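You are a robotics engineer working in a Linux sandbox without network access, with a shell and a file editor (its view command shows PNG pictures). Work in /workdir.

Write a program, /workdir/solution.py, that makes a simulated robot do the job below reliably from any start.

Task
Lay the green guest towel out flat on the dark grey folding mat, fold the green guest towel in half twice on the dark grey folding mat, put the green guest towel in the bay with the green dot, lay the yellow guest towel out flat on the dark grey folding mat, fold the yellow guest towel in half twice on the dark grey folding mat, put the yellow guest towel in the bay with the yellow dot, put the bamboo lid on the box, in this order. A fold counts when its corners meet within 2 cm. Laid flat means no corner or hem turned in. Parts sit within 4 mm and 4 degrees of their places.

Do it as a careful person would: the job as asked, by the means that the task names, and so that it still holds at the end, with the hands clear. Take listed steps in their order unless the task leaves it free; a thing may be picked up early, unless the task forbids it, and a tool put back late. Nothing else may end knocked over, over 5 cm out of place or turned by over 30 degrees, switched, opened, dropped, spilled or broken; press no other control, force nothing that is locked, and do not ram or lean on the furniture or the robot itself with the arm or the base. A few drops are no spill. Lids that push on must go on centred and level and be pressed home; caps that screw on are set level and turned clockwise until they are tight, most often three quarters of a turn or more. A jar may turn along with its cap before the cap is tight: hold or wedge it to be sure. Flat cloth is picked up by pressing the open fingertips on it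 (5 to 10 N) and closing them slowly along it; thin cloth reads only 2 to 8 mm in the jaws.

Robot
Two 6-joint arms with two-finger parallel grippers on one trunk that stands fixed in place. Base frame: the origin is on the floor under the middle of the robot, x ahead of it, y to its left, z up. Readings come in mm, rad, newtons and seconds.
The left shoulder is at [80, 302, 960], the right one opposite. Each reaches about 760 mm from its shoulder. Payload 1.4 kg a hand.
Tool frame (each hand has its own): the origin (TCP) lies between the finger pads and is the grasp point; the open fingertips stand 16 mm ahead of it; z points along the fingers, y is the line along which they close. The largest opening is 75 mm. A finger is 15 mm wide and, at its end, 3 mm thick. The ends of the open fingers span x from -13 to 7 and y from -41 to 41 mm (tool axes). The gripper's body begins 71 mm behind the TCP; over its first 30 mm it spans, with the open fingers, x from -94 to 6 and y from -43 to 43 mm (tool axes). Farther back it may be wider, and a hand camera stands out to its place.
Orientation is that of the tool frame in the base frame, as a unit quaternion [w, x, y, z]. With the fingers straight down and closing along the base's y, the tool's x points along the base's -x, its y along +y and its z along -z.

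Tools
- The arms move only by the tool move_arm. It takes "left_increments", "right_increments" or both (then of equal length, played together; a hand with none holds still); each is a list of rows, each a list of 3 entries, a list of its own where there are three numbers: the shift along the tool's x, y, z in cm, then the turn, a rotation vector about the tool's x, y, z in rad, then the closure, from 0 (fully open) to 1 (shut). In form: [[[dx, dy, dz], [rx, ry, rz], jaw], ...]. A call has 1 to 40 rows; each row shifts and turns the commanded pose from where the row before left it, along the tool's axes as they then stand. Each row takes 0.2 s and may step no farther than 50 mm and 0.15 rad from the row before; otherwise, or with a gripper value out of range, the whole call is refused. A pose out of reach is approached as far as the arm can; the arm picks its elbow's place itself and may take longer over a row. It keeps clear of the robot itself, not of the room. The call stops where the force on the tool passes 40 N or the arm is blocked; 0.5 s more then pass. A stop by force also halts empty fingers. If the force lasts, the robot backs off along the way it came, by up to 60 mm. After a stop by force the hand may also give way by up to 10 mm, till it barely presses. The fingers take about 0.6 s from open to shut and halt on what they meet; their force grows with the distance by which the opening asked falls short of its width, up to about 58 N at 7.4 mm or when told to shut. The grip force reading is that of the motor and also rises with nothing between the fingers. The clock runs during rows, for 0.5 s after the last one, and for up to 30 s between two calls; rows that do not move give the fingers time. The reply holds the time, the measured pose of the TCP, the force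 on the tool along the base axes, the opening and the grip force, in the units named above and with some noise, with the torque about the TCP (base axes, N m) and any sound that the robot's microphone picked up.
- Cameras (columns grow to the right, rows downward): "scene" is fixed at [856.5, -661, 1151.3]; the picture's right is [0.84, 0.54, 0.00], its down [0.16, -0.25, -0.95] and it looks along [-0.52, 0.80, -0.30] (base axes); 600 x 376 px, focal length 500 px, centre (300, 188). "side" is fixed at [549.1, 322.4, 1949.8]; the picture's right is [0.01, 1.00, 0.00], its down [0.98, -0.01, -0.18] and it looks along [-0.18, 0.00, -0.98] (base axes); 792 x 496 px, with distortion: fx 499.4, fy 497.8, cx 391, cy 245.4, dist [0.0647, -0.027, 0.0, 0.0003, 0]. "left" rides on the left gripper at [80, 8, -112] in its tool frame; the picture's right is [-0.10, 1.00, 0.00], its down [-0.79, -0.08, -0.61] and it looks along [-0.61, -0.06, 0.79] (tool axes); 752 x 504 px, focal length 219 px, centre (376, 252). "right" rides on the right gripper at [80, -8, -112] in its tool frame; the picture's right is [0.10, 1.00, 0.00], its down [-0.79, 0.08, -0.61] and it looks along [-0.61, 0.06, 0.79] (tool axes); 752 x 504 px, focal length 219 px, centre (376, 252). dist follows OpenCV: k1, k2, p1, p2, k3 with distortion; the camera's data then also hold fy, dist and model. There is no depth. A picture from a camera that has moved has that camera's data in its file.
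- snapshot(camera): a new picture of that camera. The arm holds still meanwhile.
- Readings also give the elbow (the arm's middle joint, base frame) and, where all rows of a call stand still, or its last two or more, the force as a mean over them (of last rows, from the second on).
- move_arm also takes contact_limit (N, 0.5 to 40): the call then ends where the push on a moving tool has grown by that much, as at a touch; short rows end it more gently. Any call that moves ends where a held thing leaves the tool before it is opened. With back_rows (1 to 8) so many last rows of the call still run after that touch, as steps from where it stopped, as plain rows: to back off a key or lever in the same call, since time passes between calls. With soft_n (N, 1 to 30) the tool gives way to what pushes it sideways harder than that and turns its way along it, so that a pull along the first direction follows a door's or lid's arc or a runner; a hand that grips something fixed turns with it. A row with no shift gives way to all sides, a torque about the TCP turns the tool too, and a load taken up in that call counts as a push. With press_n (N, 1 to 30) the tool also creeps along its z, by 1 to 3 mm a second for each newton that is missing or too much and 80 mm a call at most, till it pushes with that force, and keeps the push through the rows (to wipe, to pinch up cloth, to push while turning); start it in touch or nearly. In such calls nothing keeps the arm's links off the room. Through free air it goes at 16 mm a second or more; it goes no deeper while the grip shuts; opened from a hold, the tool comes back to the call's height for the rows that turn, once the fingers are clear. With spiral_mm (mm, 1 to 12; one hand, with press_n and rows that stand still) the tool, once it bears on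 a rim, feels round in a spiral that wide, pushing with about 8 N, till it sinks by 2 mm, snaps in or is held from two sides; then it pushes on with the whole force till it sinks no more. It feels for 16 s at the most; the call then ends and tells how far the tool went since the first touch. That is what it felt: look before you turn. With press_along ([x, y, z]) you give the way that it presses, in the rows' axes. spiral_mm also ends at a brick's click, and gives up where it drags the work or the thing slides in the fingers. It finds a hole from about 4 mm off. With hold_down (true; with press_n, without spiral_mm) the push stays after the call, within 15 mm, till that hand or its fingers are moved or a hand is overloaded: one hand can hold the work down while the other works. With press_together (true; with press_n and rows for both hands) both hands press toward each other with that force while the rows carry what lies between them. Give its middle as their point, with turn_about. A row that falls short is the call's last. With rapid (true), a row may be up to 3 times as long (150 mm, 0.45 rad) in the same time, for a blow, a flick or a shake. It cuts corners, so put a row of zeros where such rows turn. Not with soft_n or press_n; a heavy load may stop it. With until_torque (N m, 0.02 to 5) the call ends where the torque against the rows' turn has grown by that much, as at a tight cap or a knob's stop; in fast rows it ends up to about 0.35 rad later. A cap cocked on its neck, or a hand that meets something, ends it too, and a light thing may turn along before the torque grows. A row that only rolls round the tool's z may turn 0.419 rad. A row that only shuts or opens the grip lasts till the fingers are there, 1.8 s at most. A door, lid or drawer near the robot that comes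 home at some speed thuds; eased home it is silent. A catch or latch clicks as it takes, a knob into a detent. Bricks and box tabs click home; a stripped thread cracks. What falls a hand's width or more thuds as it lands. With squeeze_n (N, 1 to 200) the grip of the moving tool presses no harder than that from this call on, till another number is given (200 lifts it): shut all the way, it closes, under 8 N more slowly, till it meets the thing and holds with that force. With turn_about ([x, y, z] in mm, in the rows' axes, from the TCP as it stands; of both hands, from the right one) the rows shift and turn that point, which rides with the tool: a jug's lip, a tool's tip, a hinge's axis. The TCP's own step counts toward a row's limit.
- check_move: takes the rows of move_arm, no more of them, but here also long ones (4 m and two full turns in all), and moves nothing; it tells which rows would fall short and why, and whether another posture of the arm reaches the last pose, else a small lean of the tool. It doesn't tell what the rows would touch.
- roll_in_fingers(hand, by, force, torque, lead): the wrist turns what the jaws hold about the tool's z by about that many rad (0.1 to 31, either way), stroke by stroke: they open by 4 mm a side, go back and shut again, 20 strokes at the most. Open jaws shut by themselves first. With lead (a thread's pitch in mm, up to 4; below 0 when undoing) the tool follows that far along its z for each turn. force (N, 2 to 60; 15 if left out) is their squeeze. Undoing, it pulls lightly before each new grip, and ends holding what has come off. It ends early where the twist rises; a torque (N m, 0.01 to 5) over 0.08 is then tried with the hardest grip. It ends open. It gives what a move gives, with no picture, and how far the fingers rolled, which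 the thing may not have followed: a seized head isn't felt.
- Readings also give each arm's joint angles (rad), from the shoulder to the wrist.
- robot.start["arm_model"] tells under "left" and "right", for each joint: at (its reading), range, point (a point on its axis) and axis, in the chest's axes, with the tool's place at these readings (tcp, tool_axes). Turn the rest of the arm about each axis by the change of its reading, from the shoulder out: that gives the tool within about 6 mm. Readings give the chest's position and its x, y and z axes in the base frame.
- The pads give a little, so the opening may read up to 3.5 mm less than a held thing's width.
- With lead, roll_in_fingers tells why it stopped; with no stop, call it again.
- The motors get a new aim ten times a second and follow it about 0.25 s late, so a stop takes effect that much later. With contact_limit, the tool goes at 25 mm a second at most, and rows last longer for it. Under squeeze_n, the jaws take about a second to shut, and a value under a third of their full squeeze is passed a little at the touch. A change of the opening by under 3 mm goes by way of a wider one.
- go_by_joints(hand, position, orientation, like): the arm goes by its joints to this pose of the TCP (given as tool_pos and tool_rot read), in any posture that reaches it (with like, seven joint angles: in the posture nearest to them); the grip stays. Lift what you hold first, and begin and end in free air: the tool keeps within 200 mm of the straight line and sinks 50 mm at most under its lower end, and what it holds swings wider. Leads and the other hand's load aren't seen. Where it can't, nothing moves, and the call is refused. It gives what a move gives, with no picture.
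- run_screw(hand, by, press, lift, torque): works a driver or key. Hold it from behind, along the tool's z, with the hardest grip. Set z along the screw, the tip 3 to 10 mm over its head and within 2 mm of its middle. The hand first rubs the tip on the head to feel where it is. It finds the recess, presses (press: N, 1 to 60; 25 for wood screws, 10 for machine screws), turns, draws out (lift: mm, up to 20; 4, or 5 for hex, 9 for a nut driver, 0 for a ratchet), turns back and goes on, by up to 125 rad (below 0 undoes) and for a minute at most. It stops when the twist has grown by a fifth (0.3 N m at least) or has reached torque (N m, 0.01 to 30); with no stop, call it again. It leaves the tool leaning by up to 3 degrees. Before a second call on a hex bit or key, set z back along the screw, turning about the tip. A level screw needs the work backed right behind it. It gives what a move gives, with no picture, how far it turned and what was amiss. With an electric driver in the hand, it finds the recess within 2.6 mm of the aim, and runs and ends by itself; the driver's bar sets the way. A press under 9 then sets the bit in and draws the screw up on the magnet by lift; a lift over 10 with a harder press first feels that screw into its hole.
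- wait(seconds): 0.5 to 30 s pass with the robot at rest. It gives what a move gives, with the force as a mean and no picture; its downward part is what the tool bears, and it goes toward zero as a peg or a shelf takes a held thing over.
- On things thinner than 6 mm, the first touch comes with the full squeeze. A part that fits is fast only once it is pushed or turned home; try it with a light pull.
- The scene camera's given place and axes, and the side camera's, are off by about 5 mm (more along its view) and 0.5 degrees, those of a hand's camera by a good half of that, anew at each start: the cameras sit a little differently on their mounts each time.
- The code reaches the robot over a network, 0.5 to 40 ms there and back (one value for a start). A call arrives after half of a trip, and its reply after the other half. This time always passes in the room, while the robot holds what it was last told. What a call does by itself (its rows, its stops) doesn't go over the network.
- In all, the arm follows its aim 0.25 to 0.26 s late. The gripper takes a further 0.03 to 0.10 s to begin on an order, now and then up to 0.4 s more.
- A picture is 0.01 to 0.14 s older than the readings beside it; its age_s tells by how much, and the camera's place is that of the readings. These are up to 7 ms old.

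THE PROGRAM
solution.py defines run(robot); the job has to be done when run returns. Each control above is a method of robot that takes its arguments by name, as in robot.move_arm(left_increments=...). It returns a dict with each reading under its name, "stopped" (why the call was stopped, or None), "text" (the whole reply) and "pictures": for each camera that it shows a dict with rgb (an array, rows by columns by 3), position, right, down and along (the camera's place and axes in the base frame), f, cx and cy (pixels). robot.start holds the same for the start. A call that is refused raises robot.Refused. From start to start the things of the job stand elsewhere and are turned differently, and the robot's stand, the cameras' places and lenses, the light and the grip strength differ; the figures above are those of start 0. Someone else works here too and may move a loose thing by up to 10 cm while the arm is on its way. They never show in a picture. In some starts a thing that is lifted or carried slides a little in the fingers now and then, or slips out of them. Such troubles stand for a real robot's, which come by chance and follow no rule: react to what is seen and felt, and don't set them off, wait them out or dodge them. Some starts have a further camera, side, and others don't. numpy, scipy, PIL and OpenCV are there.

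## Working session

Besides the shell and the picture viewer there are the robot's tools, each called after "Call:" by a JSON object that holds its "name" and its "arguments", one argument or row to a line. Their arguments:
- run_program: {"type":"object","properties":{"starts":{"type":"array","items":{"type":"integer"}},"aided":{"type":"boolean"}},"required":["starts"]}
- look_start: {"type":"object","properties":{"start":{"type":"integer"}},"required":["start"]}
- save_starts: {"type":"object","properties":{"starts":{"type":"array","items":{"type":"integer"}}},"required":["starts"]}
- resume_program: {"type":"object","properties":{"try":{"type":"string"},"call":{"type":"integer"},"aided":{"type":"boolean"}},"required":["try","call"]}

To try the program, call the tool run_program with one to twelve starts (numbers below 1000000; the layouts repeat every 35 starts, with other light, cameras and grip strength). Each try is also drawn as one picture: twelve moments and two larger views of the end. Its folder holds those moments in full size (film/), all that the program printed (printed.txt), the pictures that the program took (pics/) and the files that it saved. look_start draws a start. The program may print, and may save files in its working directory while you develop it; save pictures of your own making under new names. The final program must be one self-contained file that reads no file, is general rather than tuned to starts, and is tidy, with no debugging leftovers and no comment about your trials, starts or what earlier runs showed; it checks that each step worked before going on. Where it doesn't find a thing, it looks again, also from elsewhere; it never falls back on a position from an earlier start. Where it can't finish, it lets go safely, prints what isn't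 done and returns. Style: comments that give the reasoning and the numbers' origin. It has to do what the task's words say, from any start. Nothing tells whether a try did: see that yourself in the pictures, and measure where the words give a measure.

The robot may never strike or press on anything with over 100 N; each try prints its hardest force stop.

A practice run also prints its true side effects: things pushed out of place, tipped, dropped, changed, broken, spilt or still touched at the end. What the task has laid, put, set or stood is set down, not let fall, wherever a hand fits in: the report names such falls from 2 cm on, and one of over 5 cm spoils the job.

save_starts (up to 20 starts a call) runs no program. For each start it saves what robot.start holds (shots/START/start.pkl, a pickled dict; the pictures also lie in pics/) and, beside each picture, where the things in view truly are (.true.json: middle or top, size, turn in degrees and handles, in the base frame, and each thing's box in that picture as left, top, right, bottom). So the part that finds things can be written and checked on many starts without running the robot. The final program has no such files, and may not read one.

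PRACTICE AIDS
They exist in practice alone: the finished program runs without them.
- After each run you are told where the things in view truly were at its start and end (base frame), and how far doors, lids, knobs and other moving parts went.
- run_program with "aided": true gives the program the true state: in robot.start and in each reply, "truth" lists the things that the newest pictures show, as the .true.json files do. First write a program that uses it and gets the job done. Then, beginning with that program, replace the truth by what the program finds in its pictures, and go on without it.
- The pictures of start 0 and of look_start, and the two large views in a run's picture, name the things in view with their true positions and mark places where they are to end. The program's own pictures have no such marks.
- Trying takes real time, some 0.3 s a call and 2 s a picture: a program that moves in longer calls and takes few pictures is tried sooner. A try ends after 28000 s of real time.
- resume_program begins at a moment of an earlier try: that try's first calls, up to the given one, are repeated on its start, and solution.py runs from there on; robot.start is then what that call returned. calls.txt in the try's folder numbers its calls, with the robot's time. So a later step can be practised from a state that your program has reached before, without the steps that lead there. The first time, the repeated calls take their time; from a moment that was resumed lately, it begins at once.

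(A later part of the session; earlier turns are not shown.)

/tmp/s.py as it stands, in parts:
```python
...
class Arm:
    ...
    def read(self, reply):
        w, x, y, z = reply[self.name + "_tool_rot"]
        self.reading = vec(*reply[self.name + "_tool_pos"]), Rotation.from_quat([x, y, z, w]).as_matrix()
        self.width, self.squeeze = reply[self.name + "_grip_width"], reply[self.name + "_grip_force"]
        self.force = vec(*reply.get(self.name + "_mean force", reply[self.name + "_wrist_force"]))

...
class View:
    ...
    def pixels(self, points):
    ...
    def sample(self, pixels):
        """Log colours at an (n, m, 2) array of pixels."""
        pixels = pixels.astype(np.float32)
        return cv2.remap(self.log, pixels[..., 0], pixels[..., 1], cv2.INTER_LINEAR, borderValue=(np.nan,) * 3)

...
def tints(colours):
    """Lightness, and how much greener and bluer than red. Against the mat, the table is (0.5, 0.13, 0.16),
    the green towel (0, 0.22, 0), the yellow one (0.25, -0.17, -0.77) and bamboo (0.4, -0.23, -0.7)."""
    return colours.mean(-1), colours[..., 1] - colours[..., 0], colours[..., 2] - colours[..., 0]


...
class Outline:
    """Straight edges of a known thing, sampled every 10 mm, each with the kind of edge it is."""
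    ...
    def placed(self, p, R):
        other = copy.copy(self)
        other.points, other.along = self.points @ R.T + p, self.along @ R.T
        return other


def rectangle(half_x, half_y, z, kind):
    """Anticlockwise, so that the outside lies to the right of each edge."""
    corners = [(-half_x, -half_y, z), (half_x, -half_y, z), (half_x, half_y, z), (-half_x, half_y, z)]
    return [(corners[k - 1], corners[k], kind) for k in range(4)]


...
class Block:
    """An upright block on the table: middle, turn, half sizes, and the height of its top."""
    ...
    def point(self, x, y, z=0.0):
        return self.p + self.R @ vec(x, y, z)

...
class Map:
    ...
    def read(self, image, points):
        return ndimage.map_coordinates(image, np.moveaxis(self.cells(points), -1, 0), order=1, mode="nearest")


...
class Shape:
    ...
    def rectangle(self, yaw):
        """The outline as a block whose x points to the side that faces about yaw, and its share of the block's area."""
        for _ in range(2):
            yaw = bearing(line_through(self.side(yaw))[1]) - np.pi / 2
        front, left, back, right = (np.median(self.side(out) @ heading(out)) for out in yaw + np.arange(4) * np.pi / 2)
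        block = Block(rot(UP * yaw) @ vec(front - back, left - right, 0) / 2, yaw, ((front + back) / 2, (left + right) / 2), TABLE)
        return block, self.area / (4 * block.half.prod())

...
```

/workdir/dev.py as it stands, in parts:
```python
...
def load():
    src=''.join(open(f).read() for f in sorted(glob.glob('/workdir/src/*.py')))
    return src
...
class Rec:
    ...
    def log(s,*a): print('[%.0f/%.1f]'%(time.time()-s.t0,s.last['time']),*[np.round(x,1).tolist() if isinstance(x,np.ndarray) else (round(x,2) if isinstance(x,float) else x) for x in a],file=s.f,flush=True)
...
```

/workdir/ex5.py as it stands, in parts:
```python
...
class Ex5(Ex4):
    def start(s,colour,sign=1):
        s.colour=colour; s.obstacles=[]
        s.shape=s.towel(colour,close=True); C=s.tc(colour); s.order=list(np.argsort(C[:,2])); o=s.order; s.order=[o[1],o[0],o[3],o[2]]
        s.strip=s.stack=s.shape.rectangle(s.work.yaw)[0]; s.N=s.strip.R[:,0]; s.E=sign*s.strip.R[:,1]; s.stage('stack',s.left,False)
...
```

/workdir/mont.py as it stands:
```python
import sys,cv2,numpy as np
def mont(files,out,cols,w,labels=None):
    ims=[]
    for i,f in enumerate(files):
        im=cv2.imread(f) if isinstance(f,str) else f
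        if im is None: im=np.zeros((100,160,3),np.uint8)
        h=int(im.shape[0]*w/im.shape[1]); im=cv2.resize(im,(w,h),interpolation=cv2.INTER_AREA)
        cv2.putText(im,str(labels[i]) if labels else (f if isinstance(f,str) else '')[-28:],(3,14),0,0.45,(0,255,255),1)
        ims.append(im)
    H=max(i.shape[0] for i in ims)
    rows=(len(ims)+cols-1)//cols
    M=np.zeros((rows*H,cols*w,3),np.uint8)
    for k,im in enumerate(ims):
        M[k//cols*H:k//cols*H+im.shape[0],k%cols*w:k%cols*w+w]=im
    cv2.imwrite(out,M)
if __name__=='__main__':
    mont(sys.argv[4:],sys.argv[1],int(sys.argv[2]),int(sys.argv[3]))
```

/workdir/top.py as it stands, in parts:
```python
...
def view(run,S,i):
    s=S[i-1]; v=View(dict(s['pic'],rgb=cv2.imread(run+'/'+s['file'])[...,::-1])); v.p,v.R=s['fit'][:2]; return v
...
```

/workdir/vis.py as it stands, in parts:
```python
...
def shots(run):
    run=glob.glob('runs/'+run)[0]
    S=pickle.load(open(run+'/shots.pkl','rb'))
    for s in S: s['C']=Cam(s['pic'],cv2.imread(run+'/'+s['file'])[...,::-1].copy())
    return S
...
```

```bash
cd /workdir && cat mock.py t12.py; ls shots | head -50 | tr '\n' ' '; grep -B3 -A3 "out of reach" runs/065_start134/log.txt | cut -c1-330 | head -20; grep -h "force on the tool" runs/065*/log.txt | cut -c1-150
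```

```text
from dev import *
import vis
class Mock:
    """follows commands exactly; no pictures"""
    class Refused(Exception): pass
    def __init__(s,n):
        s.start=vis.start(n); s.r={k:v for k,v in s.start.items() if k not in('pictures',)}; s.r.update(stopped=None,text=''); s.t=0; s.hold=4.0
    def move_arm(s,**k):
        for h in HANDS:
            rows=k.get(h+'_increments')
            if not rows: continue
            w,x,y,z=s.r[h+'_tool_rot']; R=Rotation.from_quat([x,y,z,w]).as_matrix(); p=vec(*s.r[h+'_tool_pos'])
            for d,t,j in rows: p=p+R@vec(*d)*10; R=R@rot(t)
            x,y,z,w=Rotation.from_matrix(R).as_quat(); s.r[h+'_tool_rot']=[w,x,y,z]; s.r[h+'_tool_pos']=p.tolist(); s.r[h+'_grip_width']=max(75*(1-j),s.hold); n=len(rows)
        s.r['time']+=n*.2+.5
        return dict(s.r)
    def check_move(s,**k): return dict(text='')
def job(n):
    m=Mock(n); j=TOP(m); j.note=lambda *a:None
    T=lambda n: vis.truth(m.start,n)
    j.mat=Block(T('folding mat')['top'],np.radians(T('folding mat')['yaw']+90),MAT,TABLE)
    j.box=Block(T('towel box')['centre'],np.radians(T('towel box')['yaw']+90),CASE,BOX_TOP); j.lid=Block(T('lid')['centre'],np.radians(T('lid')['yaw']+90),CASE,TABLE+13)
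    j.waiting='yellow'; j.work=j.choose_work(); j.look=lambda a:None
    return j
from mock import *
import sys
from multiprocessing import Pool
def one(n):
  j=job(n); out=[]; j.robot.hold=4
  if j.box.local(j.mat.point(-100,0))[0]>0: j.box=Block(j.box.p,j.box.yaw+np.pi,CASE,BOX_TOP)
  for col in COLOURS:
    j.waiting='yellow' if col=='green' else None; j.work=j.choose_work(); r='%s w%s'%(col[0],j.mat.local(j.work.p)[:2].round().astype(int).tolist())
    N,E=heading(j.work.yaw),heading(j.work.yaw+np.pi/2); j.robot.hold=4; j.outer_corner=lambda c,v,near,*a:near
    try: j.first_fold(col,np.array([j.work.point(127*x,127*y) for x,y in((1,1),(-1,1),(-1,-1),(1,-1))]))
    except Trouble as t: r+=' F1:'+str(t)
    strip=Block(j.places.get(col,j.work.p),j.work.yaw,(64,127),TABLE); r+=' s%s'%strip.p[:2].astype(int).tolist()
    ends={s:np.array([strip.point(60,127*s,12),strip.point(66,127*s,12)]) for s in(1,-1)}
    j.tolerance=17; notes=[]; j.note=lambda *a:notes.append(a)
    j.robot.hold=8; stack=Block(strip.p+37*E,strip.yaw,(65,65),TABLE); j.find_stack=lambda c,y,w:(stack,w); notes.clear()
    j.open_corners=lambda c,corner,*a:np.array([corner,corner+30*N])
    try: j.second_fold(col,strip,ends,*j.end_stand(col,strip))
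    except Uneven as t:
        r+=' '+[a[1].name for a in notes if a[0]=='end'][0]
        try: r+=' peel %d'%j.lay_out(t.grips)
        except Trouble as t: r+=' '+str(t)
    except Trouble as t: r+=' '+str(t)
    try: r+=' two %d'%j.lay_out([Grip.on_top(ends[s][0],N,s*E) for s in(1,-1)])
    except Trouble as t: r+=' '+str(t)
    j.open_corner=N,E; j.pinch=lambda st,**k:notes.append(st) or Spreader.pinch(j,st,**k)
    try: j.take_out(col); (a,(sp,R)),=[x for x in notes if isinstance(x,dict)][-1].items(); r+=' out %s %d %d'%(a.name[0],(sp-j.bay(col))@N,np.degrees(bearing(R[:,1]))%90)
    except Trouble as t: r+=' '+str(t)
    del j.pinch
    out.append(r.ljust(68))
  return ' '.join([str(n).ljust(3),str(j.mat.p[:2].astype(int)),*out])
with Pool(2) as P: print('\n'.join(P.map(one,map(int,sys.argv[1:]))))
0 1 10 1000 1001 1002 1003 1004 11 12 13 14 15 16 17 18 19 2 20 21 22 23 24 25 26 27 28 29 3 30 31 32 33 34 35 36 37 38 39 4 40 41 42 43 44 5 50001 50002 50003 6 [369/106.2]    choice 0.0 c1:22 c0:33
[394/116.4]    pinch 32.0 [('l', 3.7), ('r', 7.0)]
[424/122.6]    taut 198.83 234.27 -1.0
[452/129.6] #97 L 2 [527, 26, 777] F [-1.4, 0.5, -0.0] w 44.9 0.1 R 2 [525, -164, 772] F [-2.1, -0.3, 0.5] w 45.1 0.1 left hand out of reach, approached as far as the arm can: row 1 (row 1: the arm can't take that pose from this posture; short by 0.0 mm and 0.07 rad)
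[454/130.6]    trouble a move ended early: out of reach
[465/136.4] SHAPE 5 #104 green area 0.39 whole open 0.37 top 786 at [68, 20]
[465/136.4]    choice 0.0 c2:25
[493/147.8]    pinch 32.0 [('r', 3.2)]
--
[826/256.9]    pinch 32.0 [('l', 6.0), ('r', 0.0)]
[882/269.2]    pinch 41.0 [('r', 8.3)]
[909/275.3]    taut 201.74 238.07 1.0
[942/282.8] #192 L 2 [328, 29, 775] F [-0.9, -0.2, 1.3] w 44.4 0.0 R 2 [328, -168, 768] F [-0.1, 0.6, 0.6] w 45.2 0.0 left hand out of reach, approached as far as the arm can: row 1 (row 1: the arm can't take that pose from this posture; short by 0.0 mm and 0.07 rad)
[945/283.7]    trouble a move ended early: out of reach
[957/289.1] SHAPE 10 #199 green area 0.53 whole open 0.51 top 771 at [-47, -5]
[957/289.1]    choice 0.0 c0:57 c1:32
[996/306.4]    pinch 32.0 [('l', 3.4), ('r', 3.2)]
--
[1068/337.2]    pinch 32.0 [('l', 4.1), ('r', 0.0)]
[1088/344.6]    pinch 41.0 [('r', 3.2)]
[456/166.8] #129 L 3 [452, -77, 768] F [-1.6, 2.6, 2.0] w 55.6 0.1 stopped in row 3 (left hand): the force on the tool passed its limit at 40 N (the r
[458/167.8]    touch a move ended early: stopped in row 3 (left hand): the force on the tool passed its limit at 40 N (the readings are from after the
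[2382/933.5] #664 L 3 [421, -133, 770] F [2.9, -4.9, 0.3] w 55.5 0.0 stopped in row 3 (left hand): the force on the tool passed its limit at 40 N (the
[2384/934.5]    touch a move ended early: stopped in row 3 (left hand): the force on the tool passed its limit at 40 N (the readings are from after th
[2836/1188.7] #891 L 2 [415, 368, 818] F [-0.5, -0.5, -0.3] w 40.6 0.0 stopped in row 2 (left hand): the force on the tool passed its limit at 40 N (t
[2837/1189.9]    trouble a move ended early: stopped in row 2 (left hand): the force on the tool passed its limit at 40 N (the readings are from after
[2889/1132.8] #846 L 3 [454, -76, 768] F [2.1, -3.7, 2.0] w 55.8 0.0 stopped in row 3 (left hand): the force on the tool passed its limit at 40 N (the
[2891/1133.7]    touch a move ended early: stopped in row 3 (left hand): the force on the tool passed its limit at 40 N (the readings are from after t
[1111/406.4] #325 L 3 [436, -129, 763] F [0.3, -0.5, -0.1] w 55.9 0.4 stopped in row 3 (left hand): the force on the tool passed its limit at 40 N (th
[1113/407.3]    touch a move ended early: stopped in row 3 (left hand): the force on the tool passed its limit at 40 N (the readings are from after th
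```

```bash
cd /workdir && for s in 107 114 118 121 127 131 134 136 138; do grep -hE "PAIRS|strip side" runs/065_start$s/log.txt | cut -d' ' -f2- | sed 's/low.*//' | tr -s ' ' | paste - - | sed "s/^/$s/" | cut -c1-150; done
```

```text
107 PAIRS L [0, -3, 5] R [0, 6, 8] 	 strip side 1 L [0.2, -2.0] R [0.2, 0.2] uneven 16.8 tol 19
107 PAIRS L [13, -13, 0] R [15, 7, 2] 	 strip side 1 L [14.6, -10.7] R [14.6, 8.9] uneven 18.08 tol 19
107 PAIRS L [5, -10, 2] R [8, 8, 2] 	 strip side 1 L [9.5, -8.7] R [9.5, 10.4] uneven 12.9 tol 19
107 PAIRS L [7, -12, 4] R [9, 13, 2] 	 strip side 1 L [10.0, -12.3] R [10.0, 13.5] uneven 15.85 tol 19
107 PAIRS L [8, -12, 4] R [-4, -12, 1] 	 strip side 1 L [-0.0, -12.4] R [0.0, 1.0] uneven 17.02 tol 19
114 PAIRS L [-12, 10, 2] R [-14, -24, 1] 	 strip side 1 L [-12.6, 10.8] R [-12.6, -25.0] uneven 33.71 tol 19
114 PAIRS L [12, -6, 0] R [-15, -21, 3] 	 strip side -1 L [-12.9, 5.7] R [-12.9, -20.5] uneven 24.26 tol 19
114 PAIRS L [-8, 3, 2] R [-9, -19, 5] 	 strip side -1 L [-10.8, 3.7] R [-10.8, -21.2] uneven 23.79 tol 19
114 PAIRS L [11, -7, 0] R [-14, -23, 5] 	 strip side -1 L [-14.5, 6.7] R [-14.5, -24.7] uneven 28.68 tol 19
114 PAIRS L [-9, -2, 2] R [-9, -23, 7] 	 strip side -1 L [-9.7, -2.0] R [-9.7, -24.1] uneven 25.99 tol 19
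114 PAIRS L [-8, -3, 3] R [-7, -23, 8] 	 strip side -1 L [-9.1, -4.0] R [-9.1, -23.3] uneven 25.0 tol 19
114 PAIRS L [-11, 8, 2] R [-12, -24, 8] 	 strip side -1 L [-12.7, 6.7] R [-12.7, -25.7] uneven 28.72 tol 19
114 PAIRS L [-10, -2, 2] R [-8, -21, 8] 	 strip side -1 L [-10.6, -4.1] R [-10.6, -22.3] uneven 24.68 tol 19
114 PAIRS L [-12, 6, 1] R [-12, -22, 9] 	 strip side -1 L [-13.2, 4.6] R [-13.2, -24.3] uneven 27.64 tol 19
114 PAIRS L [-12, 8, 2] R [-13, -25, 9] 	 strip side -1 L [-13.7, 6.2] R [-13.7, -23.8] uneven 27.46 tol 19
114 PAIRS L [-11, 7, 1] R [-11, -22, 8] 	 strip side -1 L [-12.4, 6.3] R [-12.4, -22.9] uneven 26.09 tol 19
118 PAIRS L [0, 5, 6] R [1, 13, 1] 	 strip side 1 L [0.0, 0.1] R [0.0, -1.5] uneven 17.04 tol 19
118 PAIRS L [6, -8, 5] R [5, 4, 4] 	 strip side 1 L [5.7, -9.2] R [5.7, 5.6] uneven 13.24 tol 19
118 PAIRS L [-3, -9, 9] R [2, -9, 14] 	 strip side 1 L [1.3, -9.6] R [1.3, -8.2] uneven 17.3 tol 19
118 PAIRS L [8, -27, 6] R [11, 7, 13] 	 strip side 1 L [10.2, -28.3] R [10.2, 7.7] uneven 30.11 tol 19
118 PAIRS L [3, -12, 5] R [4, 7, 11] 	 strip side 1 L [0.4, -12.9] R [0.4, 2.5] uneven 16.79 tol 19
121 PAIRS L [-3, -1, 5] R [-7, 8, 6] 	 strip side 1 L [-2.9, 0.6] R [-2.9, 1.7] uneven 19.34 tol 19
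121 PAIRS L [6, -15, 2] R [5, 6, 7] 	 strip side 1 L [7.1, -15.9] R [7.1, 7.2] uneven 17.44 tol 19
127 PAIRS L [6, -8, 9] R [4, -5, 4] 	 strip side 1 L [4.7, -6.0] R [4.7, -5.6] uneven 13.94 tol 19
127 PAIRS L [-3, 18, 3] R [-2, -1, 6] 	 strip side 1 L [-1.4, 1.2] R [-1.4, 4.1] uneven 18.43 tol 19
127 PAIRS L [-5, 7, 11] R [-5, -12, 5] 	 strip side -1 L [-6.5, 7.8] R [-6.5, -12.6] uneven 14.21 tol 19
131 PAIRS L [-3, 0, 5] R [-3, -4, 6] 	 strip side 1 L [-2.0, 1.4] R [-2.0, -3.5] uneven 18.82 tol 19
131 PAIRS L [5, -7, 13] R [4, -3, 5] 	 strip side 1 L [3.9, -6.4] R [3.9, -2.0] uneven 13.94 tol 19
131 PAIRS L [4, -13, 3] R [8, -5, 13] 	 strip side 1 L [6.0, -14.7] R [6.0, -5.2] uneven 15.85 tol 19
134 PAIRS L [-5, 2, 9] R [-5, -12, 4] 	 strip side -1 L [-7.7, 2.7] R [-7.7, -13.3] uneven 15.36 tol 19
134 PAIRS L [-9, 10, 4] R [-9, -18, 7] 	 strip side -1 L [-9.5, 9.5] R [-9.5, -19.0] uneven 21.22 tol 19
134 PAIRS L [-11, 10, 3] R [-11, -18, 7] 	 strip side -1 L [-11.5, 8.3] R [-11.5, -17.2] uneven 20.67 tol 19
136 PAIRS L [0, -9, 10] R [3, 5, 11] 	 strip side 1 L [-1.4, -10.6] R [-1.4, 2.6] uneven 18.26 tol 19
136 PAIRS L [3, -8, 4] R [6, 12, 5] 	 strip side 1 L [7.6, -9.4] R [7.6, 13.9] uneven 15.57 tol 19
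136 PAIRS L [6, -14, 5] R [6, 10, 3] 	 strip side 1 L [7.4, -12.3] R [7.4, 11.6] uneven 14.49 tol 19
138 PAIRS L [4, -8, 3] R [3, 7, 6] 	 strip side 1 L [0.6, -6.7] R [0.6, 0.3] uneven 16.52 tol 19
138 PAIRS L [8, -14, 5] R [10, -1, 6] 	 strip side 1 L [9.2, -12.7] R [9.2, -2.1] uneven 15.69 tol 19
```

```bash
cd /workdir && cat top.py | head -30; cat > rim.py <<'E'
import sys,glob,pickle,re
from dev import *
from top import view
from mont import mont
def over_rim(views,box,centre,colour):
    rim=Outline(rectangle(BAY/2+BAY/2-WALL/4, CASE[1]-WALL/2,0,0)).placed(at(centre,BOX_TOP),box.R)
    band=rim.points[:,None,None]+np.cross(rim.along,UP)[:,None,None]*np.arange(-6,7,1.5)[:,None,None]+rim.along[:,None,None]*np.linspace(-8,8,9)[:,None]
    out=[];ref=[]
    for v in views:
        def tint(P):
            _,g,b=tints(v.sample(v.pixels(P)))
            return np.minimum(g,g-b) if colour=='green' else g-0.25*b
        T=tint(band.reshape(len(band),-1,3)).reshape(band.shape[:3]).mean(2).min(1)
        own=np.nanmedian(tint(Map(Block(centre,box.yaw,(25,25),TABLE+30),5).points)); wood=np.nanmedian(T)
        out.append((T-wood)/(own-wood)); ref.append((own,wood))
    return np.fmin.reduce(out),ref,out
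for run in sorted(glob.glob('runs/06[35]*')):
    S=pickle.load(open(run+'/shots.pkl','rb')); St=pickle.load(open(run+'/states.pkl','rb')); log=open(run+'/log.txt').read()
    for m in re.finditer(r'BOX #(\d+)',log):
        c=int(m[1]); ids=[k+1 for k,s in enumerate(S) if s['call'] in(c,c-1)]; d=St[min([k for k in St if k>c]or[max(St)])]; box=Block(*d['box'])
        for colour in COLOURS:
            if 'done '+colour not in log[:m.start()]: continue
            s,ref,o=over_rim([view(run,S,k) for k in ids],box,box.point(-BAY if colour=='green' else BAY,0),colour)
            print(run[5:],c,colour,len(ids),'top',np.sort(s[np.isfinite(s)])[-4:].round(2),'nan',np.isnan(s).sum(),np.round(ref,2).tolist())
E
python rim.py
```

```text
"""top views of logged folds: top.py RUN [k]"""
import sys,glob,pickle
from dev import *
from mont import mont
def view(run,S,i):
    s=S[i-1]; v=View(dict(s['pic'],rgb=cv2.imread(run+'/'+s['file'])[...,::-1])); v.p,v.R=s['fit'][:2]; return v
def topview(v,p,yaw,half,z=748,cell=0.6):
    g=Map(Block(p,yaw,half,z),cell); im=np.exp(np.nan_to_num(g.colours(v)))-4
    return g,np.ascontiguousarray(np.clip(im*1.7,0,255).astype(np.uint8)[...,::-1])
if __name__=='__main__':
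    ims=[];lab=[]
    for run in sorted(glob.glob('runs/'+sys.argv[1]+'*')):
        if not os.path.exists(run+'/folds.pkl'): continue
        S=pickle.load(open(run+'/shots.pkl','rb'))
        for f in pickle.load(open(run+'/folds.pkl','rb')):
            if len(sys.argv)>2 and str(f['k']) not in sys.argv[2]: continue
            for i in f['views'][:int(sys.argv[4]) if len(sys.argv)>4 else 2]:
                p,yaw,half=f['block']; g,im=topview(view(run,S,i),p,yaw,(90,90 if f['k']==2 else 150))
                if f['C'] is not None:
                    for k,c in enumerate(g.cells(f['C'])): cv2.circle(im,(int(c[1]),int(c[0])),2,(0,0,255),-1)
                ims.append(im); lab.append(run[5:].replace('_start','/')+' %s%d'%(f['colour'][0],f['call']))
    cols=int(sys.argv[3]) if len(sys.argv)>3 else 4
    mont(ims,'view/a.png',cols,min(420,1500//cols),lab)
def masked(run,S,i):
    s=S[i-1]
    class R: start=s['r']
    b=Body(R); v=b.hand_view(b.arms[HANDS.index(s['cam'])],dict(s['pic'],rgb=cv2.imread(run+'/'+s['file'])[...,::-1])); v.p,v.R=s['fit'][:2]; return v
065_start107 365 green 2 top [0.03 0.03 0.03 0.04] nan 0 [[0.17000000178813934, -0.1899999976158142], [0.1599999964237213, -0.1899999976158142]]
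065_start107 538 green 2 top [0.05 0.05 0.06 0.11] nan 0 [[0.17000000178813934, -0.1899999976158142], [0.1599999964237213, -0.20000000298023224]]
065_start107 707 green 2 top [0.03 0.06 0.06 0.09] nan 0 [[0.17000000178813934, -0.1899999976158142], [0.1599999964237213, -0.20000000298023224]]
065_start107 773 green 2 top [0.06 0.06 0.07 0.07] nan 0 [[0.17000000178813934, -0.20000000298023224], [0.1599999964237213, -0.1899999976158142]]
065_start107 773 yellow 2 top [0.12 0.12 0.14 0.16] nan 0 [[0.05000000074505806, -0.029999999329447746], [0.03999999910593033, -0.029999999329447746]]
065_start107 863 green 2 top [0.04 0.04 0.04 0.09] nan 0 [[0.18000000715255737, -0.20000000298023224], [0.1599999964237213, -0.1899999976158142]]
065_start107 863 yellow 2 top [0.12 0.12 0.13 0.15] nan 0 [[0.05000000074505806, -0.029999999329447746], [0.03999999910593033, -0.029999999329447746]]
065_start125 397 green 2 top [0.97 0.98 0.99 0.99] nan 0 [[0.1899999976158142, -0.1899999976158142], [0.17000000178813934, -0.1599999964237213]]
065_start125 457 green 2 top [0.96 0.98 0.99 1.  ] nan 0 [[0.1899999976158142, -0.18000000715255737], [0.17000000178813934, -0.17000000178813934]]
065_start125 457 yellow 2 top [0.11 0.19 0.22 0.43] nan 0 [[0.05000000074505806, -0.029999999329447746], [0.05999999865889549, -0.009999999776482582]]
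065_start127 368 green 2 top [0.1  0.11 0.12 0.12] nan 1 [[0.18000000715255737, -0.11999999731779099], [0.23000000417232513, -0.2199999988079071]]
065_start127 820 green 2 top [0.09 0.1  0.11 0.13] nan 0 [[0.18000000715255737, -0.11999999731779099], [0.23000000417232513, -0.23000000417232513]]
065_start127 881 green 2 top [0.1 0.1 0.1 0.1] nan 4 [[0.18000000715255737, -0.11999999731779099], [0.23000000417232513, -0.23000000417232513]]
065_start127 881 yellow 2 top [0.05 0.05 0.06 0.09] nan 0 [[0.10000000149011612, 0.019999999552965164], [0.03999999910593033, -0.03999999910593033]]
065_start127 975 green 2 top [0.09 0.09 0.09 0.11] nan 3 [[0.18000000715255737, -0.11999999731779099], [0.23000000417232513, -0.23000000417232513]]
065_start127 975 yellow 2 top [0.05 0.06 0.07 0.1 ] nan 0 [[0.10000000149011612, 0.019999999552965164], [0.03999999910593033, -0.03999999910593033]]
065_start136 404 green 2 top [0.07 0.08 0.09 0.11] nan 0 [[0.23000000417232513, -0.25], [0.23999999463558197, -0.20999999344348907]]
065_start136 763 green 2 top [0.07 0.07 0.07 0.14] nan 0 [[0.23000000417232513, -0.25], [0.23999999463558197, -0.20999999344348907]]
065_start138 347 green 2 top [0.1  0.1  0.11 0.12] nan 0 [[0.23000000417232513, -0.25999999046325684], [0.23000000417232513, -0.28999999165534973]]
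065_start138 407 green 2 top [0.09 0.11 0.11 0.16] nan 0 [[0.2199999988079071, -0.25999999046325684], [0.23000000417232513, -0.2800000011920929]]
065_start138 407 yellow 2 top [0.06 0.07 0.1  0.15] nan 0 [[0.03999999910593033, -0.05000000074505806], [0.019999999552965164, -0.05999999865889549]]
```

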